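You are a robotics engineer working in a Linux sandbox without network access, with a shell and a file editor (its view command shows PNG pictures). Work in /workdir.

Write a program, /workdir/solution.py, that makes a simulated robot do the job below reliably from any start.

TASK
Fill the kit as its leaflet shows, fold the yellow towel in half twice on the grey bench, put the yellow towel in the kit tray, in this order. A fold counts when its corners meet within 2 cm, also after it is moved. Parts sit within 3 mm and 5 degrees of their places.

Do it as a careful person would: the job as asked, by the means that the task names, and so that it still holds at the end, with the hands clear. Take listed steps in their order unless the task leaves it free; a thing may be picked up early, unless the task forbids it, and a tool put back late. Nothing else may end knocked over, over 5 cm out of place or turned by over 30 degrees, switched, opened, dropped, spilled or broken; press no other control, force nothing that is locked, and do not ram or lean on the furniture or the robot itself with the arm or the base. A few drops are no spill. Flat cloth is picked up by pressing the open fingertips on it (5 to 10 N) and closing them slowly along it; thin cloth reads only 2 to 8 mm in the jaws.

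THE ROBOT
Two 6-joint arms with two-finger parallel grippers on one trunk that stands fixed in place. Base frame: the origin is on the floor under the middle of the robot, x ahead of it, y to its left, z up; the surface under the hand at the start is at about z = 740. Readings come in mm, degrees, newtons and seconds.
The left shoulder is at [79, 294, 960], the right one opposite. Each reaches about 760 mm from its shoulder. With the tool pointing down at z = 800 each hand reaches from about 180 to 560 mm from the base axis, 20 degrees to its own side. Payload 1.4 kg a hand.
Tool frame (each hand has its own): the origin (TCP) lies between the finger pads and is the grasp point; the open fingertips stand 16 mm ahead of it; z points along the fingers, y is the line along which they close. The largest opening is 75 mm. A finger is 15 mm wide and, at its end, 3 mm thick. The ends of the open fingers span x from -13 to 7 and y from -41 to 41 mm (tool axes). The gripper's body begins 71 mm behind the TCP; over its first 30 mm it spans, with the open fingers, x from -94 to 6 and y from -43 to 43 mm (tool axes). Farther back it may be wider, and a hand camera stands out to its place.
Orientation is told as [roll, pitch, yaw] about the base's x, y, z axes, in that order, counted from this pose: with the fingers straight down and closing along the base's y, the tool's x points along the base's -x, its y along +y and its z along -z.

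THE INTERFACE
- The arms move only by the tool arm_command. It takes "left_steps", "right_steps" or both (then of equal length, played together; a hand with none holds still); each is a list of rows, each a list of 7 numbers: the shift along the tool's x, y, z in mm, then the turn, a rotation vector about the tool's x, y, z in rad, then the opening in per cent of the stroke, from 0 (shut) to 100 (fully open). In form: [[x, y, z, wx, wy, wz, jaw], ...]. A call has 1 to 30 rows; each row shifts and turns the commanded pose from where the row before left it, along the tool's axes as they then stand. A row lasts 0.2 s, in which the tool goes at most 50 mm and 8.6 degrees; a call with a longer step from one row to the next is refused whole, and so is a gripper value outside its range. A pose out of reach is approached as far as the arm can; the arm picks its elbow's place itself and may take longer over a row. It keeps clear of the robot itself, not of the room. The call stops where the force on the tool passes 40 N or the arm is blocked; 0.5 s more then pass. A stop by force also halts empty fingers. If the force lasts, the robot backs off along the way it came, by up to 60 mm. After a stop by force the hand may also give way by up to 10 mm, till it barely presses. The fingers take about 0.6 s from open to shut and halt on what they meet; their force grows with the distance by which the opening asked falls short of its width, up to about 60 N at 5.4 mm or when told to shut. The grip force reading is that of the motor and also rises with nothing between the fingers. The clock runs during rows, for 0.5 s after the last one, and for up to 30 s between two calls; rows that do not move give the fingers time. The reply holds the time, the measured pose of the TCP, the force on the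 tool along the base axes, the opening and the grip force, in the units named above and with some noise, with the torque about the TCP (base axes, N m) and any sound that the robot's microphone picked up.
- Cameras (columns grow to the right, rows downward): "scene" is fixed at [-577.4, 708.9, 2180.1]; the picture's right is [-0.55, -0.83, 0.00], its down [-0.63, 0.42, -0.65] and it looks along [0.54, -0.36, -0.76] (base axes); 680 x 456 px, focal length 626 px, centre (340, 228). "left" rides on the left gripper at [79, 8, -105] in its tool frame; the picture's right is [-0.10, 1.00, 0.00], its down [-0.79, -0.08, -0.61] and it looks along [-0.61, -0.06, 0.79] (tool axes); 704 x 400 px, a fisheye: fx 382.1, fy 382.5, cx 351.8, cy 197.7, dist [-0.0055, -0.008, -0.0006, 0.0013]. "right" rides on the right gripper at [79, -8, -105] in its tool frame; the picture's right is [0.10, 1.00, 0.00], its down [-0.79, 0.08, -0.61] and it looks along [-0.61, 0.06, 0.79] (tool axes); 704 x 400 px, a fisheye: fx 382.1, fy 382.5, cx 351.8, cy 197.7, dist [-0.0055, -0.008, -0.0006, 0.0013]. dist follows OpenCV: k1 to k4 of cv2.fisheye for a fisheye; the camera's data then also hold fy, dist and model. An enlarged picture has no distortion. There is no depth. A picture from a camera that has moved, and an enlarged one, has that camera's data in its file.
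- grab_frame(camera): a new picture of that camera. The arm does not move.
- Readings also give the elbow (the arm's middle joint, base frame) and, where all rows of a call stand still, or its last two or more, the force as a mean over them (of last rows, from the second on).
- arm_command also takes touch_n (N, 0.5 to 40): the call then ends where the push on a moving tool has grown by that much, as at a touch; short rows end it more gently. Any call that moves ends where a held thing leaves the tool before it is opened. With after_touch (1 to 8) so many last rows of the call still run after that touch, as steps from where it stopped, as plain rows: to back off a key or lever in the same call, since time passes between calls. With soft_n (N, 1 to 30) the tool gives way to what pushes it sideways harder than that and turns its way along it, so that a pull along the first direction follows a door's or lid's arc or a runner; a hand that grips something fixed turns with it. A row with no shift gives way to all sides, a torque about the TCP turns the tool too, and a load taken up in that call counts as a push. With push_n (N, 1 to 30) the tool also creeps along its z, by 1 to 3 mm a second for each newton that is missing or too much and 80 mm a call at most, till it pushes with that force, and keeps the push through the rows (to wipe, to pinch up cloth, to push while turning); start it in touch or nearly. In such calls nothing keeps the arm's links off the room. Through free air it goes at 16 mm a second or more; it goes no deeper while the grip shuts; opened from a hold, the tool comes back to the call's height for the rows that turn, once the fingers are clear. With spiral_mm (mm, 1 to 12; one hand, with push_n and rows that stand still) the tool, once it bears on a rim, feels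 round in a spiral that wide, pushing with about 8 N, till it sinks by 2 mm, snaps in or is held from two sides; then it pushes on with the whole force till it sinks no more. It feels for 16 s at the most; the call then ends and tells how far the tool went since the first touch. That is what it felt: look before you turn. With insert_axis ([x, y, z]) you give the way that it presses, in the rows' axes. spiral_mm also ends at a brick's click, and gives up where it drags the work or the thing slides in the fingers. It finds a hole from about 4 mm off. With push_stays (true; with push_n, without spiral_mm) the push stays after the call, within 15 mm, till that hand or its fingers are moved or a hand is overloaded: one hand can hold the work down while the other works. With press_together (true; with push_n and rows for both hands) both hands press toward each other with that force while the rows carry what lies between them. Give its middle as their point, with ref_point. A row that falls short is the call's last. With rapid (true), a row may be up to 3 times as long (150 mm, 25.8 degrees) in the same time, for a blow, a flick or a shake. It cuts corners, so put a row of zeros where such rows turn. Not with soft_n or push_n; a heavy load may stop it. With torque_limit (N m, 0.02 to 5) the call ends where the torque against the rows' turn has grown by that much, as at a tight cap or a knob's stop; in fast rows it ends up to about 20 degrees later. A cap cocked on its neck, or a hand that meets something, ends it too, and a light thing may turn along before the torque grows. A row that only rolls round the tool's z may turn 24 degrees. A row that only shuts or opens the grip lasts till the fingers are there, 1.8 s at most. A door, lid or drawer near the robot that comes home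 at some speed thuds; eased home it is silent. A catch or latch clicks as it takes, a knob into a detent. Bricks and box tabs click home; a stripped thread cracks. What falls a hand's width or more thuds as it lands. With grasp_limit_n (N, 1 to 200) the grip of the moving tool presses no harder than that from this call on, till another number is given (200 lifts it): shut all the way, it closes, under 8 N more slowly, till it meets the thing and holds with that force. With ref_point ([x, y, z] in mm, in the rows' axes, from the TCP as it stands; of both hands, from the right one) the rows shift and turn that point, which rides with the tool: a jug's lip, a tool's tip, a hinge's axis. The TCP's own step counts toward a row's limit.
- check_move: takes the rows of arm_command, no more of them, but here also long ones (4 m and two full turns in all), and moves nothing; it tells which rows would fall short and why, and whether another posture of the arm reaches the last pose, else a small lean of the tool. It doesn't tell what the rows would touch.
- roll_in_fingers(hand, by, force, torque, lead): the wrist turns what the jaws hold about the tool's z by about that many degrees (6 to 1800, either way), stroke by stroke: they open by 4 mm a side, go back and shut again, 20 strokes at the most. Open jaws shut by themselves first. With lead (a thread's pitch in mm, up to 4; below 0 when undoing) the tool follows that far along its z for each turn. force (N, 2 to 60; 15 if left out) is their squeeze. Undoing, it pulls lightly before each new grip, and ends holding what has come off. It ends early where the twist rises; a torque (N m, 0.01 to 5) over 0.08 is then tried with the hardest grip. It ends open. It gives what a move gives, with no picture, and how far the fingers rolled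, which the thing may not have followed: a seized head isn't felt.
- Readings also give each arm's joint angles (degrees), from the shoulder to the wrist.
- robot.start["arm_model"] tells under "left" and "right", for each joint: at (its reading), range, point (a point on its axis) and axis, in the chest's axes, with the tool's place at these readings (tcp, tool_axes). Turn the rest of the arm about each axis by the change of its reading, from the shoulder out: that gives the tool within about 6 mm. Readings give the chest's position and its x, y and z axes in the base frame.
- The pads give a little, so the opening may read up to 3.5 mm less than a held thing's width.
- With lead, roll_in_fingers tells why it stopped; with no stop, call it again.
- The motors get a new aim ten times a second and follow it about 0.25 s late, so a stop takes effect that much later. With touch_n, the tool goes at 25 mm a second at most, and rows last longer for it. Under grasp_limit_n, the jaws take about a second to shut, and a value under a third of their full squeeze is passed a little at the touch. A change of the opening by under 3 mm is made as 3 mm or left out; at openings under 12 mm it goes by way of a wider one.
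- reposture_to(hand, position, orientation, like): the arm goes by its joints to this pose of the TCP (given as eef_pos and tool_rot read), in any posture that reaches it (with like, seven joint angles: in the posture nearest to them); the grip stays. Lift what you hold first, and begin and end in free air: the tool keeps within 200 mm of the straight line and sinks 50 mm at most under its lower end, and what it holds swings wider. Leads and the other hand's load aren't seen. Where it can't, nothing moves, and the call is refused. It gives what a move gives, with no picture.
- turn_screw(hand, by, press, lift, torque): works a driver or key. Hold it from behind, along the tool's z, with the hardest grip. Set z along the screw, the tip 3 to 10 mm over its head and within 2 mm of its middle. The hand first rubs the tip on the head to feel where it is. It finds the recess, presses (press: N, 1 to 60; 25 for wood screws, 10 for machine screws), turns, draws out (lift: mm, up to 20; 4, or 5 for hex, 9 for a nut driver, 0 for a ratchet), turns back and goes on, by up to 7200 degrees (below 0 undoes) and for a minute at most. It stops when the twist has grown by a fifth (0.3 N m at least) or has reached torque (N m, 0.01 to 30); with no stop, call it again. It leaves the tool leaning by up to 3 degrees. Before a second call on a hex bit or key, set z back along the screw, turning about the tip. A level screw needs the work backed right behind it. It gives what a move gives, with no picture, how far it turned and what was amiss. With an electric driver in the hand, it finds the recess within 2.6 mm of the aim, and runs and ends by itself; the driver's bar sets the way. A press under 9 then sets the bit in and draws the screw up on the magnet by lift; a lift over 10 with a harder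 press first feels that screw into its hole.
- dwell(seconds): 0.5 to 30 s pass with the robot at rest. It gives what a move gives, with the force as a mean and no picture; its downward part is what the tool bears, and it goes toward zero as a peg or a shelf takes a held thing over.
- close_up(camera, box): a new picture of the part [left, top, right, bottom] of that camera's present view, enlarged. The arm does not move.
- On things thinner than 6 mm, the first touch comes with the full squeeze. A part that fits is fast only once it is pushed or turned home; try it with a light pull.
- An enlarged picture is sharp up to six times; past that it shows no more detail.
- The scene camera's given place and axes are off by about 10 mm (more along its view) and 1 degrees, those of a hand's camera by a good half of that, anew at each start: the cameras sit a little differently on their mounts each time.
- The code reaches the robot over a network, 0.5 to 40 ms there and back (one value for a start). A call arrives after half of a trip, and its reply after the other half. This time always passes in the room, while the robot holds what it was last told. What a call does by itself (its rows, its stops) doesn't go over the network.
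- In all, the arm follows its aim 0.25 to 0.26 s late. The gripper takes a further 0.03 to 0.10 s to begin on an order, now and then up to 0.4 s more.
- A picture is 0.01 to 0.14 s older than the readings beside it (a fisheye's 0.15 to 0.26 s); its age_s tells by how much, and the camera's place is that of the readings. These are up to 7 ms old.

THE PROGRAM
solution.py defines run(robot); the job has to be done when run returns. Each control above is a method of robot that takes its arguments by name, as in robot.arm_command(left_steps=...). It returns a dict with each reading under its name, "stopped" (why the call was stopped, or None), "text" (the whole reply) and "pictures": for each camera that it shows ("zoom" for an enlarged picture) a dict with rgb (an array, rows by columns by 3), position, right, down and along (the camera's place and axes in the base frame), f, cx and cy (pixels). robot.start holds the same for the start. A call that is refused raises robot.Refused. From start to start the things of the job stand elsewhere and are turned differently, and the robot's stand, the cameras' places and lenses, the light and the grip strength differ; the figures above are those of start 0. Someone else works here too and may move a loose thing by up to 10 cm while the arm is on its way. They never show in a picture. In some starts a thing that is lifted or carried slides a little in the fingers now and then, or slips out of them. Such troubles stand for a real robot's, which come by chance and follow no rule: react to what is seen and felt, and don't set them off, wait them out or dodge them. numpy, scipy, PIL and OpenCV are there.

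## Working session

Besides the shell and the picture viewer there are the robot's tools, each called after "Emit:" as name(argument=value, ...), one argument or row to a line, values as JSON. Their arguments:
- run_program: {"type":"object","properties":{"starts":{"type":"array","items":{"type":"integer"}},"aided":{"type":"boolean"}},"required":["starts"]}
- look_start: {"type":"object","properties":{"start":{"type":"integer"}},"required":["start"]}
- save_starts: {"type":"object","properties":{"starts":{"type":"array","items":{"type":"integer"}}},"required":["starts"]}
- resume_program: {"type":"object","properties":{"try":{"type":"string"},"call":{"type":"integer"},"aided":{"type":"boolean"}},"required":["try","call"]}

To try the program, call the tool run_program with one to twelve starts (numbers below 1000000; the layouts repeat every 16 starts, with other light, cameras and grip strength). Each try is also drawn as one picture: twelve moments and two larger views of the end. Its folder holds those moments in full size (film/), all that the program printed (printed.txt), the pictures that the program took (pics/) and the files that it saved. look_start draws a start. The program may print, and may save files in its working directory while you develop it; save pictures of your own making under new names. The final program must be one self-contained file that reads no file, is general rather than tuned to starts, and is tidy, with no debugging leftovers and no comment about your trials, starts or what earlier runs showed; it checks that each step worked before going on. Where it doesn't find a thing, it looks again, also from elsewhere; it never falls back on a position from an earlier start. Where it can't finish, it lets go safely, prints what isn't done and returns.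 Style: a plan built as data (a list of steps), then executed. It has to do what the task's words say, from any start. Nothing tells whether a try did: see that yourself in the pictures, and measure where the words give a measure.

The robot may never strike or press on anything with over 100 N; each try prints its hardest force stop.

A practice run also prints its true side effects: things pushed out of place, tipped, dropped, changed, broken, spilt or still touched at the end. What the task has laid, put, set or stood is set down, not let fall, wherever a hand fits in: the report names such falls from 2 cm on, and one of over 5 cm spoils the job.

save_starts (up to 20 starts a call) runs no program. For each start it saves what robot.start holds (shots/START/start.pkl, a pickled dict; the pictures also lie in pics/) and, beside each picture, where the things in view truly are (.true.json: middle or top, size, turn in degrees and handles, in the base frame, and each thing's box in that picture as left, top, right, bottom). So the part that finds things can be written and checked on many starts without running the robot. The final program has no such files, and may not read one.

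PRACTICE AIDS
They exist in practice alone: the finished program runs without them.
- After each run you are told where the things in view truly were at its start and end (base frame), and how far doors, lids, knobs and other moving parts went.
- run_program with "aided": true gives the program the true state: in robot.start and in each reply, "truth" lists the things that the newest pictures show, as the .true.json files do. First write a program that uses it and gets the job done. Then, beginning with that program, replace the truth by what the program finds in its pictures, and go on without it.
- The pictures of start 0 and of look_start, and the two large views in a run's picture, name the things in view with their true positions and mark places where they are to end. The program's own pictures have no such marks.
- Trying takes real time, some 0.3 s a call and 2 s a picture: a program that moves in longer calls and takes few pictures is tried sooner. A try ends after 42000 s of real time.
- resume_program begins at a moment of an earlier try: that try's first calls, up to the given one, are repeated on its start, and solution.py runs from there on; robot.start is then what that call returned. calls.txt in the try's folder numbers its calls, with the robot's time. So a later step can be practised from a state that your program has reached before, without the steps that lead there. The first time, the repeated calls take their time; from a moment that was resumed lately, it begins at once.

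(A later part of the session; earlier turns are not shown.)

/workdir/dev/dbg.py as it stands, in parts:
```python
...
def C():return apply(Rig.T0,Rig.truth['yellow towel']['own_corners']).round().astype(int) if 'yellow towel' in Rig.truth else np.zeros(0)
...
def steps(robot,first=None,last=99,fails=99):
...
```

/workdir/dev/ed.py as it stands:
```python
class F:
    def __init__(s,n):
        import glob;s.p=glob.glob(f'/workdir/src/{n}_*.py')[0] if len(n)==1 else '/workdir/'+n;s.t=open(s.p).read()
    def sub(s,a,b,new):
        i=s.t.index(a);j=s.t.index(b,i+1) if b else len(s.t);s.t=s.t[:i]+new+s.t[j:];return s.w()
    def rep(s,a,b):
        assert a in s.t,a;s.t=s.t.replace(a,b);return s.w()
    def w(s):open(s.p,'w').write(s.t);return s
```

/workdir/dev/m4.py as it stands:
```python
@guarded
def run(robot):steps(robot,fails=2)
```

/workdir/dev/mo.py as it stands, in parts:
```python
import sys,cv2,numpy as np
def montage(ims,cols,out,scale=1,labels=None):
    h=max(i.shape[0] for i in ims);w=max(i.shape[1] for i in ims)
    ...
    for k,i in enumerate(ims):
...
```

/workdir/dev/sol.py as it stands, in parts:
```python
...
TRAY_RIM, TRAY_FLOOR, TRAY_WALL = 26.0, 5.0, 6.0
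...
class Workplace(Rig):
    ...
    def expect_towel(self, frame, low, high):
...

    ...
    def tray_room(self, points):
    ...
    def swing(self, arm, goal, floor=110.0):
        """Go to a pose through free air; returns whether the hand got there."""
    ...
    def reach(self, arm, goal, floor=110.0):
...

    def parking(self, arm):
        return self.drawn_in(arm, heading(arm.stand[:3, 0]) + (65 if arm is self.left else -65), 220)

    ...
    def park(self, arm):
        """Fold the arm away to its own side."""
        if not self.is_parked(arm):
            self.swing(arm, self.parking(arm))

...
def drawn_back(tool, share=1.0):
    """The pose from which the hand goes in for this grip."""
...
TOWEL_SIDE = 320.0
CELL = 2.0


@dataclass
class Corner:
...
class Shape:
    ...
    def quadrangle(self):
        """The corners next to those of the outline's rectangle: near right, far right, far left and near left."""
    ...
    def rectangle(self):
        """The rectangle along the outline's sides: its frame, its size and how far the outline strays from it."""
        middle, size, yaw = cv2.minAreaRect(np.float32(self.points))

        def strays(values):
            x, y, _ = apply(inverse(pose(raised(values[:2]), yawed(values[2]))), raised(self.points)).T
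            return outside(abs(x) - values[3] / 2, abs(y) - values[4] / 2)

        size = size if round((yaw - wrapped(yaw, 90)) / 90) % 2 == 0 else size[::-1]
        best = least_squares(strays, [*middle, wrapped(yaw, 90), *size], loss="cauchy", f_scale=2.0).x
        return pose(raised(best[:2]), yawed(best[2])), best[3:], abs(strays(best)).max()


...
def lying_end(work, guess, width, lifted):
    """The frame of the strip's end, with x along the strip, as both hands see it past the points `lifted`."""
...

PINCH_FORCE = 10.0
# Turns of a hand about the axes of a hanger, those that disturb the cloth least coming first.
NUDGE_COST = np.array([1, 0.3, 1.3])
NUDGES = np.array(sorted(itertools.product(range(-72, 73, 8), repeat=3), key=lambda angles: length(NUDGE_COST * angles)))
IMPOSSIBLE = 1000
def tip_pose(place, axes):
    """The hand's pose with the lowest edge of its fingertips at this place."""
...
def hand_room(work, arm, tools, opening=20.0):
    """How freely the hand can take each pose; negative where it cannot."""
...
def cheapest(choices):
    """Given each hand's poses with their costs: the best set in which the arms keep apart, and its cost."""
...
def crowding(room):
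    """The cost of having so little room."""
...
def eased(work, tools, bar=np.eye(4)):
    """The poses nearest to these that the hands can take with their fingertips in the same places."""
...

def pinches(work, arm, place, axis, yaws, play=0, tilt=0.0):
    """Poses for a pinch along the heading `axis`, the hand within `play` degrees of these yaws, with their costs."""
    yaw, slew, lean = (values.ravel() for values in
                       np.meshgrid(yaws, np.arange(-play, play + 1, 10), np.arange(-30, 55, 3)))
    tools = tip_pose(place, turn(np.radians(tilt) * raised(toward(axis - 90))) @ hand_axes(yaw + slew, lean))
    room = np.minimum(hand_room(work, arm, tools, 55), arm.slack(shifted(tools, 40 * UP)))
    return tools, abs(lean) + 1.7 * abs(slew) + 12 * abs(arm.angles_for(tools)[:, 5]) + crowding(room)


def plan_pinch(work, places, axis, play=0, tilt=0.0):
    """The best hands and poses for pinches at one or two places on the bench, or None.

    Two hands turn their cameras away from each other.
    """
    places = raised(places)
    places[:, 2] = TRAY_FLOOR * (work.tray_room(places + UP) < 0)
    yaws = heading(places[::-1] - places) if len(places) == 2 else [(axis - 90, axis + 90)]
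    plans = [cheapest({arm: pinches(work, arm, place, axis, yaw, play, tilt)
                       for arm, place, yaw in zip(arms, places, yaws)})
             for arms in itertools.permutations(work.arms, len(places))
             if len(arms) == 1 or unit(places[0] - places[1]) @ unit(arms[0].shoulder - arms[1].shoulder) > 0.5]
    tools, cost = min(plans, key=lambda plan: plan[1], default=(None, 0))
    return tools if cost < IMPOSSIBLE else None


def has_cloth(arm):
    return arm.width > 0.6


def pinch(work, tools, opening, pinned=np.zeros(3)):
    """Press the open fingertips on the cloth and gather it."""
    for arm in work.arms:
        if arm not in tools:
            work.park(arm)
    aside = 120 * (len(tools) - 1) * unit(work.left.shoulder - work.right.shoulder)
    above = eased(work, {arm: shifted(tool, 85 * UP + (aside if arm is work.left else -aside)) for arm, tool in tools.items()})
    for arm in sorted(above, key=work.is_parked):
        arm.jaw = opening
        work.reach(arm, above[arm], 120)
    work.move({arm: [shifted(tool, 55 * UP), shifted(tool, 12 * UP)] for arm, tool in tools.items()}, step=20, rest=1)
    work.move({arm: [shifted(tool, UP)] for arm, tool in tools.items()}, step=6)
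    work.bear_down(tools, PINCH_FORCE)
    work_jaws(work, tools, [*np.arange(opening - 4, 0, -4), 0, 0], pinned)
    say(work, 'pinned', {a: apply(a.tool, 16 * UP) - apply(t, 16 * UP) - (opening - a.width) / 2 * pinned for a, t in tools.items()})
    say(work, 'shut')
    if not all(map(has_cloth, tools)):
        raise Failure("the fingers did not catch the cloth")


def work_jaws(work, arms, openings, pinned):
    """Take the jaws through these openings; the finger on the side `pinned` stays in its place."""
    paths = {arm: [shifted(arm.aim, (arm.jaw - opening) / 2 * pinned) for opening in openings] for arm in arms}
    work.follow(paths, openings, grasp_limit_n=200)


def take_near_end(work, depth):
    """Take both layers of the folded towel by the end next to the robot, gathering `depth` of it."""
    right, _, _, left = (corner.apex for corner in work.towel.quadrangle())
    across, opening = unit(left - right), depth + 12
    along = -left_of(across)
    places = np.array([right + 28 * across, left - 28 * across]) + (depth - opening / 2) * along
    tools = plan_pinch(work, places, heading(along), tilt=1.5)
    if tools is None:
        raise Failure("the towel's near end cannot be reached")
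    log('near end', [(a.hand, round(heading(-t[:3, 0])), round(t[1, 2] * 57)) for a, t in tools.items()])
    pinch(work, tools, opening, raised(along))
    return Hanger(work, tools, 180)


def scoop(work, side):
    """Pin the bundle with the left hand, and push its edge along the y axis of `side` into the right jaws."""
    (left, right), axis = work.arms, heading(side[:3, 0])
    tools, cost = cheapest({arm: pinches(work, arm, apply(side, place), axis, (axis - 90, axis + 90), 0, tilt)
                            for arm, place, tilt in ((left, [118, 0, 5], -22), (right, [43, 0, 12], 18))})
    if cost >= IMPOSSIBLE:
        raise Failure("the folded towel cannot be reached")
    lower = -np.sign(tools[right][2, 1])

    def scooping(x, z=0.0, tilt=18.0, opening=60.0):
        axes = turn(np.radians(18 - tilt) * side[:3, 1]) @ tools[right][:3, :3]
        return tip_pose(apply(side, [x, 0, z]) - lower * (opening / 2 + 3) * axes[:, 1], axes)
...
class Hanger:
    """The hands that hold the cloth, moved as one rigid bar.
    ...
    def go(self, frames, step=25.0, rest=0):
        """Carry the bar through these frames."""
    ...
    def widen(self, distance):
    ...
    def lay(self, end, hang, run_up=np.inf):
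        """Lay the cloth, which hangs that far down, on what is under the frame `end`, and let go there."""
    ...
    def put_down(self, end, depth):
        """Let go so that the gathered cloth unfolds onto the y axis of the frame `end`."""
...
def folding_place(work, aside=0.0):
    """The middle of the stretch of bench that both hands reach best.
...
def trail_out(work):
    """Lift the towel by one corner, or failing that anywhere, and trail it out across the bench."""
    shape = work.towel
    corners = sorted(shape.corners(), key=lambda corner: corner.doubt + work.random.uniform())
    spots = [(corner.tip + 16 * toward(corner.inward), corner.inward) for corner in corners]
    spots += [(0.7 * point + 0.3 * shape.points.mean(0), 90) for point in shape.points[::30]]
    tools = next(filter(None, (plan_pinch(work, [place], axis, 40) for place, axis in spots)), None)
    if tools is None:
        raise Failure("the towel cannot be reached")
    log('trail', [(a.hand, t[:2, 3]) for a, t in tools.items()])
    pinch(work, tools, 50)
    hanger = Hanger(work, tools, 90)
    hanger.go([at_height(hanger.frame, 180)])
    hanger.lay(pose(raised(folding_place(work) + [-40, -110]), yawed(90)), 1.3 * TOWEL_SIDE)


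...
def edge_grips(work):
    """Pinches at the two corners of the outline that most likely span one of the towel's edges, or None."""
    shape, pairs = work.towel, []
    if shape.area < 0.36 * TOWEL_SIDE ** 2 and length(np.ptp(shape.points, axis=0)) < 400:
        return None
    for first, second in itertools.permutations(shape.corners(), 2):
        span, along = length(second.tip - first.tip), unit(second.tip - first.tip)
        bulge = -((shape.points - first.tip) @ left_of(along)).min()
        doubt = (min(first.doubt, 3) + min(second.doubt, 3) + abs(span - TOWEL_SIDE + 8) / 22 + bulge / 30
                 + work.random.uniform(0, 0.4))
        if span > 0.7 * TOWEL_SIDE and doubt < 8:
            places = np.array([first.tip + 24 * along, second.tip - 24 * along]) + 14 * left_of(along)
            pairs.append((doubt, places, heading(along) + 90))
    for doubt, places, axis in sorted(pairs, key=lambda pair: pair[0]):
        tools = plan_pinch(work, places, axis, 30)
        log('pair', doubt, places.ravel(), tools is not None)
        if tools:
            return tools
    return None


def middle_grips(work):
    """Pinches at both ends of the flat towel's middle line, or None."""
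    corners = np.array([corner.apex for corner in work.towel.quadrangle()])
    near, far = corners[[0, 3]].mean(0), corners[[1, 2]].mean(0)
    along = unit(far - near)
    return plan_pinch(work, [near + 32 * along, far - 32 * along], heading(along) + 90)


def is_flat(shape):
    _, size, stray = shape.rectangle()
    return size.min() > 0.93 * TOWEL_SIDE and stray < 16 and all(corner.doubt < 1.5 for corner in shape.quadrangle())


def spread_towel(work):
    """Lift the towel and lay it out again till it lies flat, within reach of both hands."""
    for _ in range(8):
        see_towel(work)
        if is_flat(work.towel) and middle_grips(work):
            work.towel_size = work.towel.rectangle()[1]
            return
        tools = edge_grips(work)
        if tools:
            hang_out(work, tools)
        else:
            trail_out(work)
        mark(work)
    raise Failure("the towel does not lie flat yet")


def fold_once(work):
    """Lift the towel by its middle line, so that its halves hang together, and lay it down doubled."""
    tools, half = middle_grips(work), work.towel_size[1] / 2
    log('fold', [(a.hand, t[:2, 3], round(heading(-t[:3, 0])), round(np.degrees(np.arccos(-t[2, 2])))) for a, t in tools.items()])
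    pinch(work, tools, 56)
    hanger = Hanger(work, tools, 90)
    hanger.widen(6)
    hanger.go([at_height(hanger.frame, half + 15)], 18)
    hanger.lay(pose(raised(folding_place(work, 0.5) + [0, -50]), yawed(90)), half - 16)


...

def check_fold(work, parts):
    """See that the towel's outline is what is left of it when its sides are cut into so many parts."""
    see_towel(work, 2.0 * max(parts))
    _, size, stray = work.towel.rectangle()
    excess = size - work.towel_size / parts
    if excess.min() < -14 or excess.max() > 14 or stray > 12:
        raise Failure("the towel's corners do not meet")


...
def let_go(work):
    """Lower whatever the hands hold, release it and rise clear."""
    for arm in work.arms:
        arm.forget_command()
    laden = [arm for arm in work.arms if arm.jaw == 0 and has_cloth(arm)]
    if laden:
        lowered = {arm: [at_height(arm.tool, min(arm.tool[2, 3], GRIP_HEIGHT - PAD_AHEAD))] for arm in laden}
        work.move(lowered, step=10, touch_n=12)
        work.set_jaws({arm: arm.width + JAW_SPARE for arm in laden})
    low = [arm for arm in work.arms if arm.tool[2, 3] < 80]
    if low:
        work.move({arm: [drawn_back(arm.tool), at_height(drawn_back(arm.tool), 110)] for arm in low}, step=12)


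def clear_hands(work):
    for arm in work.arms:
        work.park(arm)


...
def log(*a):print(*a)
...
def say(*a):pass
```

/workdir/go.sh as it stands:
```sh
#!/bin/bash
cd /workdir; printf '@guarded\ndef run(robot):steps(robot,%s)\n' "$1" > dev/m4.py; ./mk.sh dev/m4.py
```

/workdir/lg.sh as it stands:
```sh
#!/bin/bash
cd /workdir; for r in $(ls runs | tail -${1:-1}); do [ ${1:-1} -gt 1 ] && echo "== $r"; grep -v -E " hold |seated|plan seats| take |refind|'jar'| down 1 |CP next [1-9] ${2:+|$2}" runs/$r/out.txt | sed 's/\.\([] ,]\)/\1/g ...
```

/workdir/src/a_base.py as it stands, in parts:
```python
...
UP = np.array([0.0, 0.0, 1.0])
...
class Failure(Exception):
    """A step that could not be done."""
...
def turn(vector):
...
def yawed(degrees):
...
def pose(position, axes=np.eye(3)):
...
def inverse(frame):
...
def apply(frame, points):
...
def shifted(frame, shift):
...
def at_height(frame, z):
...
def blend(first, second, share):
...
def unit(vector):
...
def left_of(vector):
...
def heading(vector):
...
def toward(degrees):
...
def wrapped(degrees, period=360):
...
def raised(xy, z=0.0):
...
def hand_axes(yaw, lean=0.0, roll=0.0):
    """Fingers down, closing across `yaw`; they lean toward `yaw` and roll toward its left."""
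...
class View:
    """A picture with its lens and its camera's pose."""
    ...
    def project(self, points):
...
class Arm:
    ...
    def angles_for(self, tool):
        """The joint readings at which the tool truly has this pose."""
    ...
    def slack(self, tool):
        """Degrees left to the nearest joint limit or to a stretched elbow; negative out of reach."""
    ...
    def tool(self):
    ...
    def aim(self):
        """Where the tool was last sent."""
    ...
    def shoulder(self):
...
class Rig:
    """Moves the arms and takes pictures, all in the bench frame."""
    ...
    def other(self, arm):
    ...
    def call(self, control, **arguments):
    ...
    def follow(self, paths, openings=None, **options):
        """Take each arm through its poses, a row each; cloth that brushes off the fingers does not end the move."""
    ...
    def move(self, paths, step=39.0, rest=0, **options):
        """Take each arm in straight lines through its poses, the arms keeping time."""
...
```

```bash
cd /workdir/dev && python3 - <<'E'
from ed import F
h=F('h')
h.sub("def plan_pinch(","def has_cloth",'''def plan_pinch(work, places, axis, play=0, tilt=0.0, alike=False):
    """The best hands and poses for pinches at one or two places on the bench, or None.

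    Two hands face each other; if `alike`, they both face the second place.
    """
    places = raised(places)
    places[:, 2] = TRAY_FLOOR * (work.tray_room(places + UP) < 0)
    yaws, teams = [(axis - 90, axis + 90)], [[arm] for arm in work.arms]
    if len(places) == 2:
        leftward = (places[1] - places[0]) @ (work.left.shoulder - work.right.shoulder) > 0
        yaws, teams = heading(places[1] - places[0]) + [0, 0 if alike else 180], [work.arms[::-1] if leftward else work.arms]
    plans = [cheapest({arm: pinches(work, arm, place, axis, yaw, play, tilt)
                       for arm, place, yaw in zip(arms, places, yaws)}) for arms in teams]
    tools, cost = min(plans, key=lambda plan: plan[1])
    return tools if cost < IMPOSSIBLE else None


''')
g=F('g')
g.rep("CELL = 2.0\n","CELL = 2.0\n# The doubled towel is laid at this heading, so that neither fold needs one hand right behind the other.\nSLANT = 30.0\n")
g.sub("        size = size if round(","        return pose(raised(best[:2])",'''        usual = SLANT / 2 + wrapped(yaw - SLANT / 2, 90)
        size = size[::-1] if round((yaw - usual) / 90) % 2 else size
        best = least_squares(strays, [*middle, usual, *size], loss="cauchy", f_scale=2.0).x
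''')
i=F('i')
i.sub("def middle_grips","def is_flat",'''def middle_grips(work):
    """Pinches at both ends of the flat towel's middle line, or None."""
    corners = np.array([corner.apex for corner in work.towel.quadrangle()])
    right, left = corners[:2].mean(0), corners[2:].mean(0)
    along = unit(left - right)
    return plan_pinch(work, [right + 32 * along, left - 32 * along], heading(along) + 90, alike=True)


''')
i.rep("work.towel_size = work.towel.rectangle()[1]","work.towel_size = work.towel.rectangle()[1][::-1]")
i.rep("""    hanger = Hanger(work, tools, 90)
    hanger.widen(6)
    hanger.go([at_height(hanger.frame, half + 15)], 18)
    hanger.lay(pose(raised(folding_place(work, 0.5) + [0, -50]), yawed(90)), half - 16)""",
"""    hanger = Hanger(work, tools, 180)
    hanger.widen(6)
    end = pose(raised(folding_place(work, 0.5) + [-10, 0]), yawed(SLANT + 90)) @ pose([20 - half / 2, 0, 0])
    first, last = (at_height(frame, half + 15) for frame in (hanger.frame, end @ pose([half, 0, 0])))
    hanger.go([blend(first, last, share) for share in np.linspace(0, 1, 5)], 18)
    hanger.lay(end, half - 16)""")
i.rep("""                 + work.random.uniform(0, 0.4))""","""                 - 0.3 * along[1] + work.random.uniform(0, 0.4))""")
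c=F('c')
c.rep("            self.swing(arm, self.parking(arm))","            self.reach(arm, self.parking(arm))")
j=F('j')
j.sub("    low = [arm","def clear_hands",'''    low = [arm for arm in work.arms if arm.tool[2, 3] < 80]
    if low:
        work.move({arm: [drawn_back(arm.tool), at_height(work.outward(arm, drawn_back(arm.tool), 60 * (len(low) - 1)), 110)]
                   for arm in low}, step=12)


''')
c.rep("    def parking(self, arm):",'''    def outward(self, arm, tool, distance):
        """The pose shifted to the arm's own side."""
        return shifted(tool, distance * unit(arm.shoulder - self.other(arm).shoulder))

    def parking(self, arm):''')
h=F('h')
h.sub("    aside = 120 * (len(tools) - 1)","    for arm in sorted(above",'''    above = eased(work, {arm: work.outward(arm, shifted(tools[arm], 85 * UP), 120 * (len(tools) - 1)) for arm in tools})
''')
E
cd .. && ./go.sh 'fails=2,first=10'
```

```text
(no output)
```

Emit:
resume_program(
  try="071_start7",
  call=459,
  aided=true,
)

```text
start 7: the program ran to its end; ended at 1677 s after 180 calls; force stops 0; side effects: none; picture: runs/072_start7/film.png
truly, at the start (base frame, mm): red plum stamp middle [451.0, -370.0, 760.0], turned 154.0 degrees; blue wave stamp middle [568.0, -199.0, 760.0], turned -55.0 degrees; green pine stamp middle [654.0, -255.0, 760.0], turned 27.0 degrees; purple iris stamp middle [410.0, -156.0, 760.0], turned -72.0 degrees; red ink jar middle [733.0, -232.0, 760.0], turned -146.0 degrees; blue ink jar middle [547.0, -281.0, 760.0], turned 126.0 degrees; green ink jar middle [435.0, -262.0, 760.0], turned 105.0 degrees; yellow towel middle [435.0, 380.0, 759.0], its own corners [[459.0, 392.0, 741.0], [424.0, 289.0, 741.0], [448.0, 324.0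, 782.0], [360.0, 477.0, 741.0]], 24% lying open; grey bench top [635.0, 180.0, 740.0], turned 90.0 degrees; kit tray top [549.0, -5.0, 745.0], turned 90.0 degrees; kit tray middle [495.0, -5.0, 753.0], turned -90.0 degrees
truly, at the end (base frame, mm): red plum stamp middle [363.0, -226.0, 765.0], turned -90.0 degrees; blue wave stamp middle [362.0, -278.0, 765.0], turned -90.0 degrees; green pine stamp middle [362.0, -330.0, 765.0], turned -90.0 degrees; purple iris stamp middle [361.0, -383.0, 765.0], turned -90.0 degrees; red ink jar middle [414.0, -241.0, 765.0], turned -147.0 degrees; blue ink jar middle [413.0, -304.0, 765.0], turned 170.0 degrees; green ink jar middle [412.0, -369.0, 765.0], turned 29.0 degrees; yellow towel middle [411.0, 75.0, 744.0], its own corners [[432.0, 223.0, 744.0], [403.0, -82.0, 761.0], [548.0, -65.0, 741.0], [483.0, 224.0, 741.0]], 62% lying open; grey bench top [635.0, 180.0, 740.0], turned 90.0 degrees; kit tray top [552.0, -305.0, 745.0], turned 90.0 degrees; kit tray middle [498.0, -305.0, 753.0], turned -90.0 degrees
```

```bash
cd /workdir && ./lg.sh 1 && cd dev && python3 vs.py 1 4 0.9
```

```text
463: shape 1.01 [-18 82] 4 [331 314] 10 [317 301 320 314] ['96/3', '109/-2', '93/2', '99/2'] [[132,249,10],[152,-62,2],[-169,-83,13],[-181,224,22]]
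464: CP next 11 spread_towel t 1107.8 863
464: fold ['right', [-10.3, -39.2], 93, 0, 'left', [-21.5, 204.9], 93, 3]
471: pinned 2.1, 1 6.9, -1 [[-1, 3, -1], [-5, -0, 0]]
471: shut 2.1, 1 6.9, -1 [[115,245,9],[122,-66,2],[-140,-87,10],[-160,221,22]]
473: hung 2.1, 166 2.3, 170 [[61,256,20],[-161,99,40],[-227,128,41],[38,290,25]]
477: laid 22.1, 101 22.3, 105 [[100,223,1],[-139,51,1],[-184,69,1],[81,228,23]]
478: CP next 12 fold_once t 1175.7 1006
482: shape 0.5 [-10 89] 29 [316 164] 15 [317 157 323 161] ['64/17', '83/4', '94/7', '102/2'] [[100,223,1],[-139,51,1],[-184,69,1],[81,228,23]]
482: FAIL check the first fold the towel's corners do not meet
483: CP next 10 check_fold t 1191.4 1017
485: shape 0.5 [-10 87] 29 [318 165] 15 [319 157 323 159] ['67/15', '82/4', '95/6', '106/1'] [[100,223,1],[-139,51,1],[-184,69,1],[81,228,23]]
485: pair 2.47 [73.6 201.3 -154 68.6] True
491: pinned 3.4, 1 5.0, 5 [[2, 2, 0], [1, -8, 4]]
491: shut 3.4, 1 5.0, 5 [[98,221,1],[-142,56,0],[-169,51,16],[72,194,31]]
493: taut 293.28 276.46
494: hung 3.1, 317 2.9, 315 [[132,90,91],[204,-51,304],[188,-79,317],[171,197,333]]
498: laid 22.1, 108 21.8, 110 [[-174,167,1],[-132,-56,1],[-180,-72,6],[-173,201,1]]
499: CP next 10 mark t 1248.7 1169
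505: shape 0.45 [-89 79] 0 [154 309] 16 [159 316 153 306] ['87/4', '90/3', '95/3', '62/17'] [[-174,167,1],[-132,-56,1],[-180,-72,6],[-173,201,1]]
505: pair 1.08 [-33.2 -52.5 -45.5 211.7] True
511: pinned 3.1, 2 10.5, 0 [[-13, 0, 0], [-13, 6, 2]]
511: shut 3.1, 2 10.5, 0 [[-169,175,1],[-123,-55,1],[-172,-71,5],[-153,211,5]]
513: taut 293.96 278.78
514: hung 3.1, 314 8.8, 318 [[217,216,171],[229,-78,226],[191,-71,185],[164,219,209]]
518: laid 22.1, 108 21.8, 108 [[2,217,4],[-50,-82,19],[-48,-68,1],[-75,215,1]]
519: CP next 10 mark t 1311.2 1282
522: shape 0.48 [-89 69] -5 [161 315] 21 [110 311 156 316] ['94/-2', '128/-1', '96/2', '92/1'] [[2,217,4],[-50,-82,19],[-48,-68,1],[-75,215,1]]
522: pair 1.92 [-140.1 206 -151.5 -63.8] True
528: STOP stopped in row 11 left hand: the held thing left the tool; the commanded pose is now the measured one
529: pinned 3.6, 3 12.6, 1 [[1, 2, 3], [8, 2, 1]]
529: shut 3.6, 3 12.6, 1 [[-28,228,6],[-53,-81,21],[-57,-71,1],[-81,219,1]]
531: taut 294.08 282.52
532: hung 3.6, 313 11.8, 312 [[205,235,194],[218,-68,210],[192,-56,161],[165,210,236]]
536: laid 21.6, 106 21.8, 109 [[-35,238,3],[-50,-65,20],[-3,-60,1],[-86,227,1]]
537: CP next 10 mark t 1361.9 1390
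543: shape 0.47 [-102 79] 6 [160 313] 15 [162 286 146 309] ['97/-3', '107/0', '106/-1', '93/3'] [[-35,238,3],[-50,-65,20],[-3,-60,1],[-86,227,1]]
543: pair 1.98 [-164.3 203.2 -151.3 -60.9] True
549: STOP stopped in row 11 right hand: the held thing left the tool; the commanded pose is now the measured one
550: pinned 10.1, 3 2.9, 1 [[7, -4, 3], [0, 6, 1]]
550: shut 10.1, 3 2.9, 1 [[-35,227,6],[-84,-72,21],[-12,-64,1],[-94,222,1]]
553: taut 302.29 272.50
554: hung 9.4, 313 2.7, 311 [[211,213,183],[235,-66,252],[185,-80,162],[180,220,181]]
558: laid 21.6, 107 21.8, 108 [[-15,218,19],[-82,-74,21],[2,-80,1],[-26,218,1]]
559: CP next 10 mark t 1429.7 1519
565: shape 0.53 [-82 78] -3 [176 314] 23 [174 317 141 313] ['92/1', '94/2', '115/-1', '84/4'] [[-15,218,19],[-82,-74,21],[2,-80,1],[-26,218,1]]
565: pair 1.23 [-145.4 215.2 -161 -50.2] True
571: STOP stopped in row 11 right hand: the held thing left the tool; the commanded pose is now the measured one
572: pinned 12.0, 3 3.1, 1 [[8, 1, 3], [4, 1, 1]]
572: shut 12.0, 3 3.1, 1 [[-21,218,20],[-88,-78,21],[-5,-84,1],[-30,220,1]]
574: taut 289.31 277.12
575: hung 11.8, 315 2.5, 312 [[223,228,210],[236,-72,225],[194,-58,127],[189,230,206]]
579: laid 21.8, 109 21.6, 107 [[-30,225,14],[-52,-77,21],[38,-65,1],[-34,226,1]]
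580: CP next 10 mark t 1501.1 1663
583: shape 0.56 [-71 77] 8 [181 315] 18 [195 318 142 310] ['89/1', '94/2', '115/1', '98/2'] [[-30,225,14],[-52,-77,21],[38,-65,1],[-34,226,1]]
583: pair 1.65 [-154.6 196.6 -139.2 -69.1] True
589: STOP stopped in row 10 right hand: the held thing left the tool; the commanded pose is now the measured one
590: pinned 2.3, 3 2.9, 1 [[1, -1, 3], [-2, 2, 1]]
590: shut 2.3, 3 2.9, 1 [[-37,219,9],[-83,-86,21],[32,-65,1],[-38,226,1]]
592: taut 287.78 273.05
593: hung 2.5, 312 2.7, 314 [[222,226,209],[236,-71,260],[190,-79,131],[181,220,150]]
597: laid 22.5, 107 21.8, 108 [[-29,222,8],[-90,-78,21],[36,-79,1],[13,216,1]]
598: CP next 10 mark t 1551.3 1793
603: shape 0.6 [-62 77] 0 [198 314] 14 [198 315 178 312] ['91/5', '93/2', '108/2', '90/2'] [[-29,222,8],[-90,-78,21],[36,-79,1],[13,216,1]]
603: pair 0.97 [-146 209.8 -148.2 -49.5] True
609: pinned 2.9, 3 4.8, 1 [[6, -3, 3], [6, 4, 1]]
609: shut 2.9, 3 4.8, 1 [[-48,229,4],[-100,-75,23],[25,-80,1],[3,219,1]]
611: taut 276.52 258.88
612: hung 2.9, 312 4.4, 313 [[210,224,225],[231,-73,286],[184,-83,149],[178,215,165]]
616: laid 21.8, 107 22.3, 108 [[-53,224,5],[-103,-78,21],[21,-83,1],[-4,217,1]]
617: CP next 10 mark t 1613.3 1943
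622: shape 0.6 [-73 75] -2 [198 310] 18 [207 317 166 306] ['89/4', '91/2', '113/1', '94/0'] [[-53,224,5],[-103,-78,21],[21,-83,1],[-4,217,1]]
622: pair 1.43 [-151.3 205.2 -170.6 -50.4] True
629: STOP stopped in row 8 right hand: the held thing left the tool; the commanded pose is now the measured one
630: pinned 2.9, 3 3.8, 1 [[5, -4, 3], [-1, 0, 1]]
630: shut 2.9, 3 3.8, 1 [[-65,225,6],[-118,-75,21],[11,-85,1],[-10,216,1]]
632: taut 276.83 259.45
633: hung 2.9, 310 2.5, 310 [[216,226,238],[235,-73,265],[201,-57,114],[183,199,166]]
637: laid 21.8, 107 21.6, 109 [[-63,228,4],[-92,-77,21],[53,-60,1],[-12,229,1]]
638: CP next 10 mark t 1676.2 2082
638: FAIL spread the towel the towel does not lie flat yet
639: CP next 10 spread_towel t 1677.2 2083
639: real time 2083
```

View /workdir/dev/v.png

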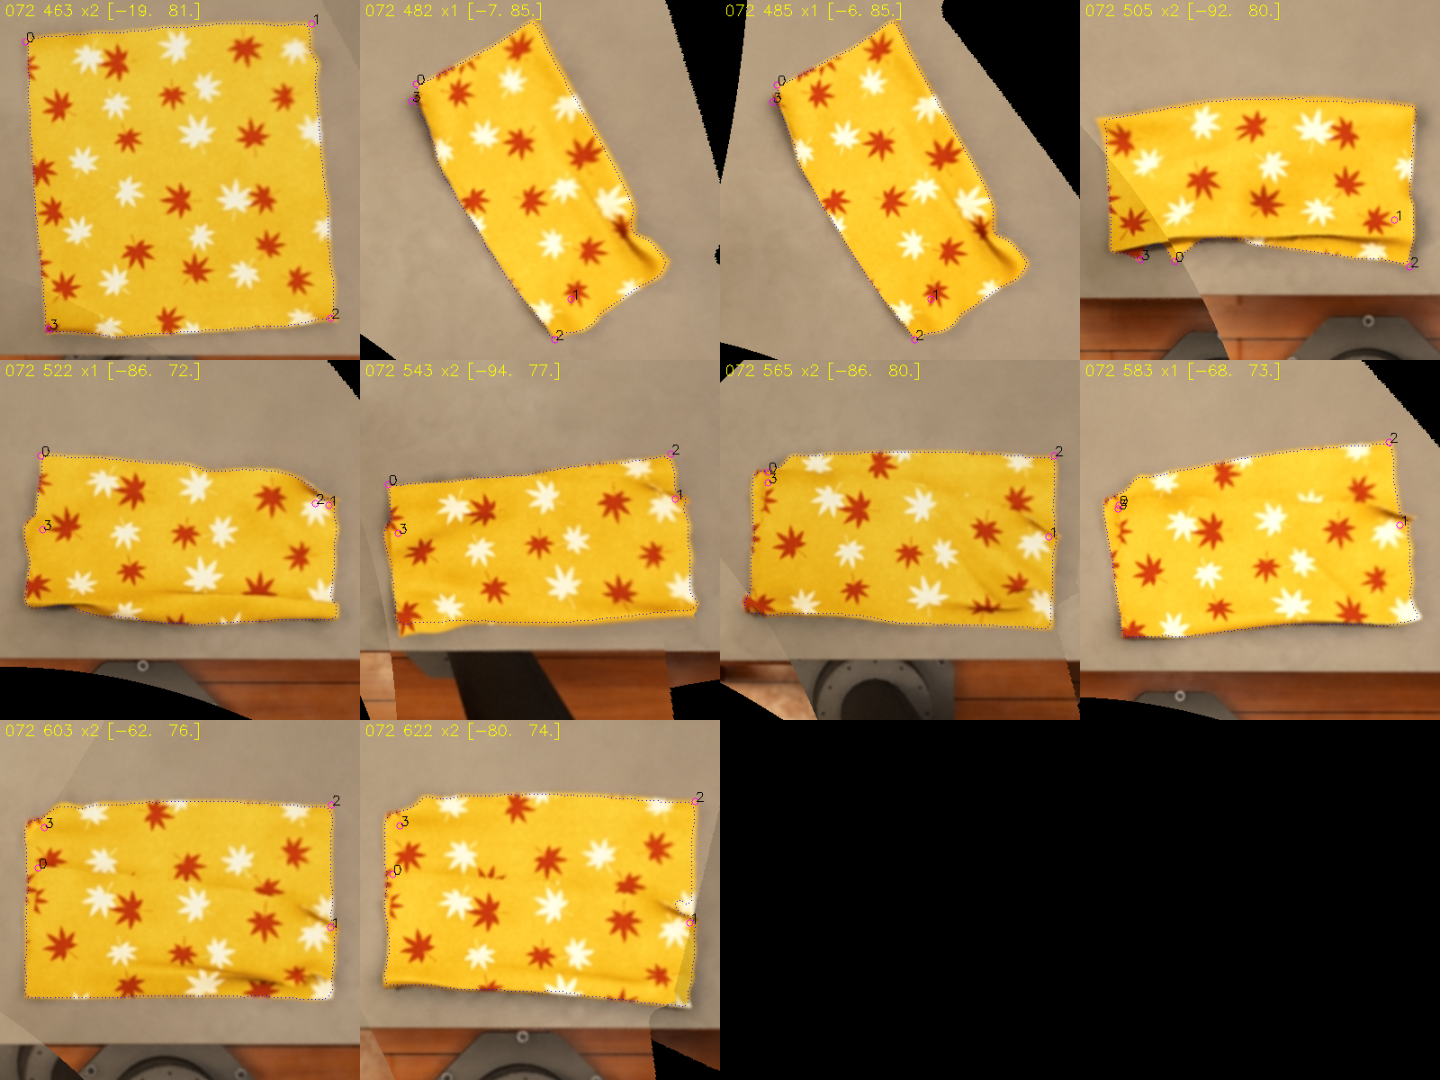

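```bash
cd /workdir && cat > dev/m5.py <<'E'
def scene(w,p,half=230):
    v=View(w.call('grab_frame',camera='scene')['pictures']['scene']) if not hasattr(Rig,'sv') else Rig.sv;Rig.sv=v
    px=v.project(apply(inverse(Rig.T0),np.array(p)+half*np.array(list(itertools.product((-1,1),(-1,1),(-.3,.5))))))
    c=px.mean(0);r=.36*np.ptp(px,axis=0).max()
    im=w.call('close_up',camera='scene',box=[int(x) for x in (*(c-r),*(c+r))])['pictures']['zoom']['rgb'];cv2.imwrite(f'sc{Rig.n}.png',np.uint8(im)[...,::-1])
def rel(w,h,t):
    c=apply(inverse(at_height(h.frame,0)),C());log(t,[a.width for a in h.hands],str(c.round().astype(int).tolist()).replace(', ',','))
E
cat dev/m5.py > dev/m6.py; cat >> dev/m6.py <<'E'
@guarded
def run(robot):
    w=steps(robot,first=10,last=11)
    tools, half = middle_grips(w), w.towel_size[1] / 2
    pinch(w, tools, 56)
    h = Hanger(w, tools, 180);rel(w,h,'pinched')
    h.widen(6)
    end = pose(raised(folding_place(w, 0.5) + [-10, 0]), yawed(SLANT + 90)) @ pose([20 - half / 2, 0, 0])
    first, last = (at_height(frame, half + 15) for frame in (h.frame, end @ pose([half, 0, 0])))
    h.go([first],18);rel(w,h,'up')
    for k in range(2):w.call('dwell',seconds=1);scene(w,at_height(h.frame,80)[:3,3]);rel(w,h,k)
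    h.go([blend(first, last, share) for share in np.linspace(0, 1, 5)], 18);rel(w,h,'turned')
    for k in range(2):w.call('dwell',seconds=1);scene(w,at_height(h.frame,80)[:3,3]);rel(w,h,k)
    h.lay(end, half - 16);rel(w,h,'laid')
E
./mk.sh dev/m6.py; cat > dev/vsc.py <<'E'
import glob,os,sys,cv2
from mo import montage
R=sorted(os.listdir('../runs'))[-int(sys.argv[1]):];F=[f for r in R for f in sorted(glob.glob(f'../runs/{r}/sc*.png'))]
montage([cv2.resize(cv2.imread(f),(456,456)) for f in F],min(len(F),int(sys.argv[2])),'v1.png',float(sys.argv[3]),[f[8:11]+f[-8:-4] for f in F])
E
```

```text
(no output)
```

Emit:
resume_program(
  try="071_start7",
  call=459,
  aided=true,
)

```text
start 7: the program ran to its end; ended at 1169 s after 28 calls; force stops 0; side effects: none; picture: runs/073_start7/film.png
truly, at the start (base frame, mm): red plum stamp middle [451.0, -370.0, 760.0], turned 154.0 degrees; blue wave stamp middle [568.0, -199.0, 760.0], turned -55.0 degrees; green pine stamp middle [654.0, -255.0, 760.0], turned 27.0 degrees; purple iris stamp middle [410.0, -156.0, 760.0], turned -72.0 degrees; red ink jar middle [733.0, -232.0, 760.0], turned -146.0 degrees; blue ink jar middle [547.0, -281.0, 760.0], turned 126.0 degrees; green ink jar middle [435.0, -262.0, 760.0], turned 105.0 degrees; yellow towel middle [435.0, 380.0, 759.0], its own corners [[459.0, 392.0, 741.0], [424.0, 289.0, 741.0], [448.0, 324.0, 782.0], [360.0, 477.0, 741.0]], 24% lying open; grey bench top [635.0, 180.0, 740.0], turned 90.0 degrees; kit tray top [549.0, -5.0, 745.0], turned 90.0 degrees; kit tray middle [495.0, -5.0, 753.0], turned -90.0 degrees
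truly, at the end (base frame, mm): red plum stamp middle [363.0, -226.0, 765.0], turned -90.0 degrees; blue wave stamp middle [362.0, -278.0, 765.0], turned -90.0 degrees; red ink jar middle [414.0, -241.0, 765.0], turned -147.0 degrees; blue ink jar middle [413.0, -304.0, 765.0], turned 170.0 degrees; green ink jar middle [412.0, -369.0, 765.0], turned 29.0 degrees; yellow towel middle [490.0, 81.0, 744.0], its own corners [[627.0, 196.0, 741.0], [330.0, 90.0, 741.0], [307.0, 63.0, 746.0], [574.0, 222.0, 762.0]], 52% lying open; grey bench top [635.0, 180.0, 740.0], turned 90.0 degrees; kit tray top [552.0, -305.0, 745.0], turned 90.0 degrees; kit leaflet middle [834.0, 150.0, 873.0], turned -84.0 degrees; kit tray middle [498.0, -305.0, 753.0], turned -90.0 degrees
```

```bash
cd /workdir && ./lg.sh 1 && cd dev && python3 vsc.py 1 4 0.8
```

```text
463: shape 1.0 [-18 82] 4 [330 313] 12 [315 302 317 315] ['100/1', '109/-3', '90/3', '100/2'] [[132,249,10],[152,-62,2],[-169,-83,13],[-181,224,22]]
464: CP next 11 spread_towel t 1107.4 10
471: pinned 2.9, 1 4.6, -1 [[-4, 2, -1], [-4, 0, 1]]
471: shut 2.9, 1 4.6, -1 [[98,252,9],[127,-61,2],[-137,-89,9],[-157,222,22]]
471: pinched [4.6, 2.9] [[-124,-162,9],[-138,152,2],[127,167,9],[132,-144,22]]
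472: up [2.3, 2.7] [[-5,-169,62],[-21,136,35],[14,166,44],[25,-140,36]]
475: 0 [2.3, 2.7] [[-6,-170,63],[-13,137,35],[16,166,44],[23,-142,38]]
477: 1 [2.3, 2.7] [[-6,-170,63],[-13,138,35],[15,166,44],[27,-141,38]]
478: turned [2.3, 2.7] [[-6,-168,67],[-10,141,39],[7,166,44],[21,-143,36]]
480: 0 [2.3, 2.7] [[-5,-167,67],[-17,140,39],[0,167,43],[23,-142,36]]
482: 1 [2.3, 2.7] [[-5,-167,67],[-17,140,39],[0,167,43],[22,-141,36]]
483: hung 2.7, 169 2.3, 170 [[74,277,58],[-189,117,36],[-219,116,40],[38,289,27]]
487: laid 21.8, 109 22.5, 105 [[132,201,1],[-165,95,1],[-188,68,6],[79,227,22]]
487: laid [22.5, 21.8] [[94,-177,-15],[149,133,-25],[139,167,-18],[146,-144,-3]]
487: real time 146
```

View /workdir/dev/v1.png

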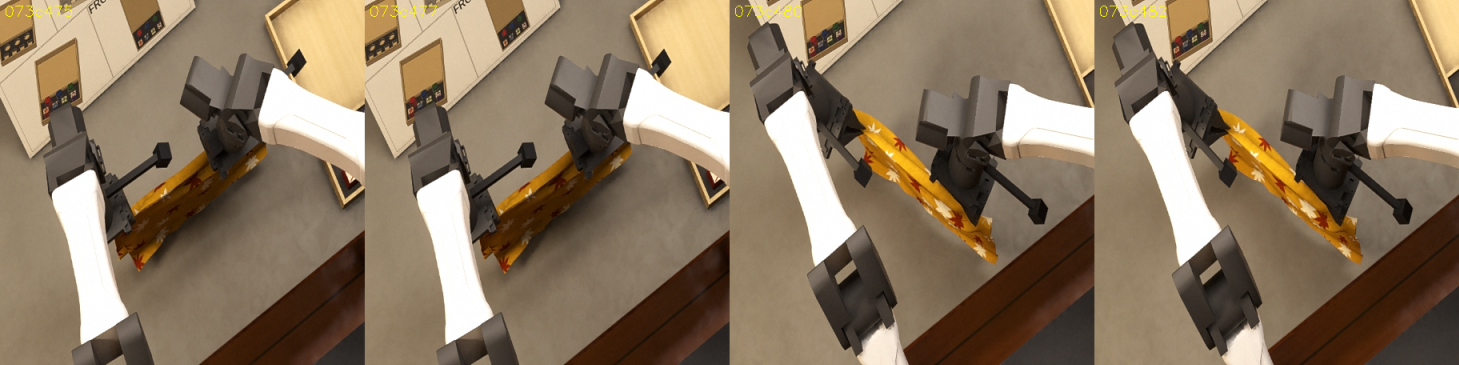

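```bash
cd /workdir && cp -r src src_ridge && cd dev && python3 - <<'E'
from ed import F
h=F('h')
h.sub("def pinches(","def has_cloth",'''def pinches(work, arm, place, axes, yaws, tilt=0.0):
    """Poses with their costs for a pinch along one of the headings `axes`, the middle one for choice.

    The hand faces roughly one of the `yaws`; `tilt` lowers the finger at the back.
    """
    axis, yaw, lean = (values.ravel() for values in np.meshgrid(axes, yaws, np.arange(-30, 55, 3)))
    tilts = turn(np.radians(tilt) * raised(toward(axis - 90)))
    tools = tip_pose(place, tilts @ hand_axes(axis + 90 * np.sign(wrapped(yaw - axis)), lean))
    room = np.minimum(hand_room(work, arm, tools, 55), arm.slack(shifted(tools, 40 * UP)))
    return tools, abs(lean) + 1.7 * abs(axis - np.mean(axes)) + 12 * abs(arm.angles_for(tools)[:, 5]) + crowding(room)


def plan_pinch(work, places, axes, play=0, tilt=0.0):
    """The best hands and poses for pinches at one or two places on the bench, or None."""
    places, slews = raised(places), np.arange(-play, play + 1, 10)
    places[:, 2] = TRAY_FLOOR * (work.tray_room(places + UP) < 0)
    yaws, teams = np.add.outer(axes, (-90, 90)), [[arm] for arm in work.arms]
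    if len(places) == 2:
        leftward = (places[1] - places[0]) @ (work.left.shoulder - work.right.shoulder) > 0
        yaws, teams = heading(places[::-1] - places), [work.arms[::-1] if leftward else work.arms]
    plans = [cheapest({arm: pinches(work, arm, place, axis + slews, yaw, tilt)
                       for arm, place, axis, yaw in zip(arms, places, axes, yaws)}) for arms in teams]
    tools, cost = min(plans, key=lambda plan: plan[1])
    return tools if cost < IMPOSSIBLE else None


''')
h.rep("pinches(work, arm, apply(side, place), axis, (axis - 90, axis + 90), 0, tilt)","pinches(work, arm, apply(side, place), axis, (axis - 90, axis + 90), tilt)")
h.sub("def work_jaws(","def scoop(",'''def work_jaws(work, arms, openings, pinned):
    """Take the jaws through these openings; the finger on the side `pinned` stays in its place."""
    paths = {}
    for arm in arms:
        way = unit(arm.aim[:3, 1] * [1, 1, bool(pinned[2])])
        paths[arm] = [shifted(arm.aim, (arm.jaw - opening) / 2 * np.sign(way @ pinned) * way) for opening in openings]
    work.follow(paths, openings, grasp_limit_n=200)


def take_edge(work, first, second, depth, toe):
    """Gather `depth` of the towel's edge at two corners, the pinches turned toward the corners by `toe` degrees."""
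    along, opening = unit(second - first), depth / np.cos(np.radians(toe)) + 12
    inward = left_of(along)
    axes = heading(inward) + np.array([-toe, toe])
    places = [first + INSET * along, second - INSET * along] + depth * inward - opening / 2 * toward(axes)
    tools = plan_pinch(work, places, axes, tilt=1.5)
    if tools is None:
        raise Failure("the towel's corners cannot be reached")
    log('edge', [(a.hand, round(heading(-t[:3, 0])), round(-t[2, 0] * 57)) for a, t in tools.items()])
    pinch(work, tools, opening, raised(inward))
    return Hanger(work, tools, heading(-inward))


''')
h.rep("PINCH_FORCE = 10.0\n","PINCH_FORCE = 10.0\nINSET = 28.0\n")
g=F('g')
g.rep("SLANT = 30.0","SLANT = 35.0")
i=F('i')
i.sub("def middle_grips","def is_flat","")
i.rep(" and middle_grips(work):",":")
i.sub("def fold_once","def check_fold",'''def fold(work, hanger, end, size, depth):
    """Hang the towel up, trail its free end onto the y axis of the frame `end`, and lay the held end on it."""
    hang, half = size[0] - depth, size[1] / 2
    lifted, ready = hanger.frame @ pose([-100, 0, hang + 10]), end @ pose([-70, 0, hang + 28])
    hanger.go([hanger.frame @ pose([-60, 0, 150])] + [blend(lifted, ready, share) for share in (0, 0.33, 0.67, 1)], rest=5)
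    say(work, 'hung')
    stations = (-62, hang + 11), (60, hang - 27), (100, hang - 52), (160, hang - 132), (depth + 64, 98)
    hanger.go([end @ pose([x, 0, z]) for x, z in stations], 20, 2)
    say(work, stations[-1])
    top = apply(hanger.frame, list(itertools.product((-22, 40), np.linspace(-half - 18, half + 18, 9), (-30, 28))))
    end = lying_end(work, end, size[1], top)
    hanger.put_down(end @ pose([4, 0, 0]), depth)
    log('rel', apply(inverse(end), C()).round().astype(int).tolist() if len(C()) else '')
    work.expect_towel(end, [-30, -half - 30], [200, half + 30])


def fold_once(work):
    """Fold the towel's far edge onto its near edge."""
    _, right, left, _ = (corner.apex for corner in work.towel.quadrangle())
    size, depth = work.towel.rectangle()[1], 30
    end = pose(raised(folding_place(work) + [10, 0]), yawed(SLANT - 90)) @ pose([-size[0] / 4, 0, 0])
    fold(work, take_edge(work, right, left, depth, 30), end, size, depth)


def fold_again(work):
    """Fold the doubled towel's near end onto its far end."""
    right, _, _, left = (corner.apex for corner in work.towel.quadrangle())
    size, depth = work.towel.rectangle()[1], 46
    end = pose([work.right.shoulder[0] + 435, folding_place(work)[1], 0], yawed(180))
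    fold(work, take_edge(work, left, right, depth, 0), end, size, depth)


''')
E
cd .. && ./go.sh 'fails=1,first=10'; cat dev/vn.py
```

```text
from sol import *
from mo import montage
import sys,os,re
r=sorted(os.listdir('../runs'))[-1]
S=[v for v in views(r) if v['tag'] in('snap','end')]
montage([cv2.resize(v['view'].rgb[:,:,::-1],(560,400)) for v in S],min(len(S),int(sys.argv[1])),'v1.png',float(sys.argv[2]),[f"{v['n']} {v['hand']}" for v in S])
```

Emit:
resume_program(
  try="071_start7",
  call=459,
  aided=true,
)

```text
start 7: the program ran to its end; ended at 1115 s after 7 calls; force stops 0; side effects: none; picture: runs/074_start7/film.png
truly, at the start (base frame, mm): red plum stamp middle [451.0, -370.0, 760.0], turned 154.0 degrees; blue wave stamp middle [568.0, -199.0, 760.0], turned -55.0 degrees; green pine stamp middle [654.0, -255.0, 760.0], turned 27.0 degrees; purple iris stamp middle [410.0, -156.0, 760.0], turned -72.0 degrees; red ink jar middle [733.0, -232.0, 760.0], turned -146.0 degrees; blue ink jar middle [547.0, -281.0, 760.0], turned 126.0 degrees; green ink jar middle [435.0, -262.0, 760.0], turned 105.0 degrees; yellow towel middle [435.0, 380.0, 759.0], its own corners [[459.0, 392.0, 741.0], [424.0, 289.0, 741.0], [448.0, 324.0, 782.0], [360.0, 477.0, 741.0]], 24% lying open; grey bench top [635.0, 180.0, 740.0], turned 90.0 degrees; kit tray top [549.0, -5.0, 745.0], turned 90.0 degrees; kit tray middle [495.0, -5.0, 753.0], turned -90.0 degrees
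truly, at the end (base frame, mm): red plum stamp middle [363.0, -226.0, 765.0], turned -90.0 degrees; blue wave stamp middle [362.0, -278.0, 765.0], turned -90.0 degrees; green pine stamp middle [362.0, -330.0, 765.0], turned -90.0 degrees; purple iris stamp middle [361.0, -383.0, 765.0], turned -90.0 degrees; red ink jar middle [414.0, -241.0, 765.0], turned -147.0 degrees; blue ink jar middle [413.0, -304.0, 765.0], turned 170.0 degrees; green ink jar middle [412.0, -369.0, 765.0], turned 29.0 degrees; yellow towel middle [476.0, 76.0, 742.0], its own corners [[627.0, 244.0, 750.0], [647.0, -67.0, 742.0], [326.0, -88.0, 753.0], [314.0, 219.0, 762.0]], 98% lying open; kit tray top [552.0, -305.0, 745.0], turned 90.0 degrees; kit tray middle [498.0, -305.0, 753.0], turned -90.0 degrees
```

```bash
cd /workdir && ./lg.sh 1 && cd dev && python3 vs.py 1 4 0.9 1,9; python3 vn.py 2 0.6
```

```text
464: shape 1.0 [-18 82] 4 [331 314] 10 [320 301 319 314] ['92/3', '105/-1', '94/2', '100/1'] [[132,249,10],[152,-62,2],[-169,-83,13],[-181,224,22]]
465: CP next 11 spread_towel t 1113.7 13
465: FAIL fold the towel once the towel's corners cannot be reached
466: CP next 10 fold_once t 1114.7 14
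466: real time 14Traceback (most recent call last):
  File "/workdir/dev/vs.py", line 22, in <module>
    montage(ims[s],min(len(ims[s]),int(sys.argv[2])),'v.png',float(sys.argv[3]),lab[s])
    ~~~~~~~^^^^^^^^^^^^^^^^^^^^^^^^^^^^^^^^^^^^^^^^^^^^^^^^^^^^^^^^^^^^^^^^^^^^^^^^^^^^
  File "/workdir/dev/mo.py", line 3, in montage
    h=max(i.shape[0] for i in ims);w=max(i.shape[1] for i in ims)
ValueError: max() iterable argument is empty
Traceback (most recent call last):
  File "/workdir/dev/vn.py", line 6, in <module>
    montage([cv2.resize(v['view'].rgb[:,:,::-1],(560,400)) for v in S],min(len(S),int(sys.argv[1])),'v1.png',float(sys.argv[2]),[f"{v['n']} {v['hand']}" for v in S])
    ~~~~~~~^^^^^^^^^^^^^^^^^^^^^^^^^^^^^^^^^^^^^^^^^^^^^^^^^^^^^^^^^^^^^^^^^^^^^^^^^^^^^^^^^^^^^^^^^^^^^^^^^^^^^^^^^^^^^^^^^^^^^^^^^^^^^^^^^^^^^^^^^^^^^^^^^^^^^^^^^^
  File "/workdir/dev/mo.py", line 3, in montage
    h=max(i.shape[0] for i in ims);w=max(i.shape[1] for i in ims)
ValueError: max() iterable argument is empty
```

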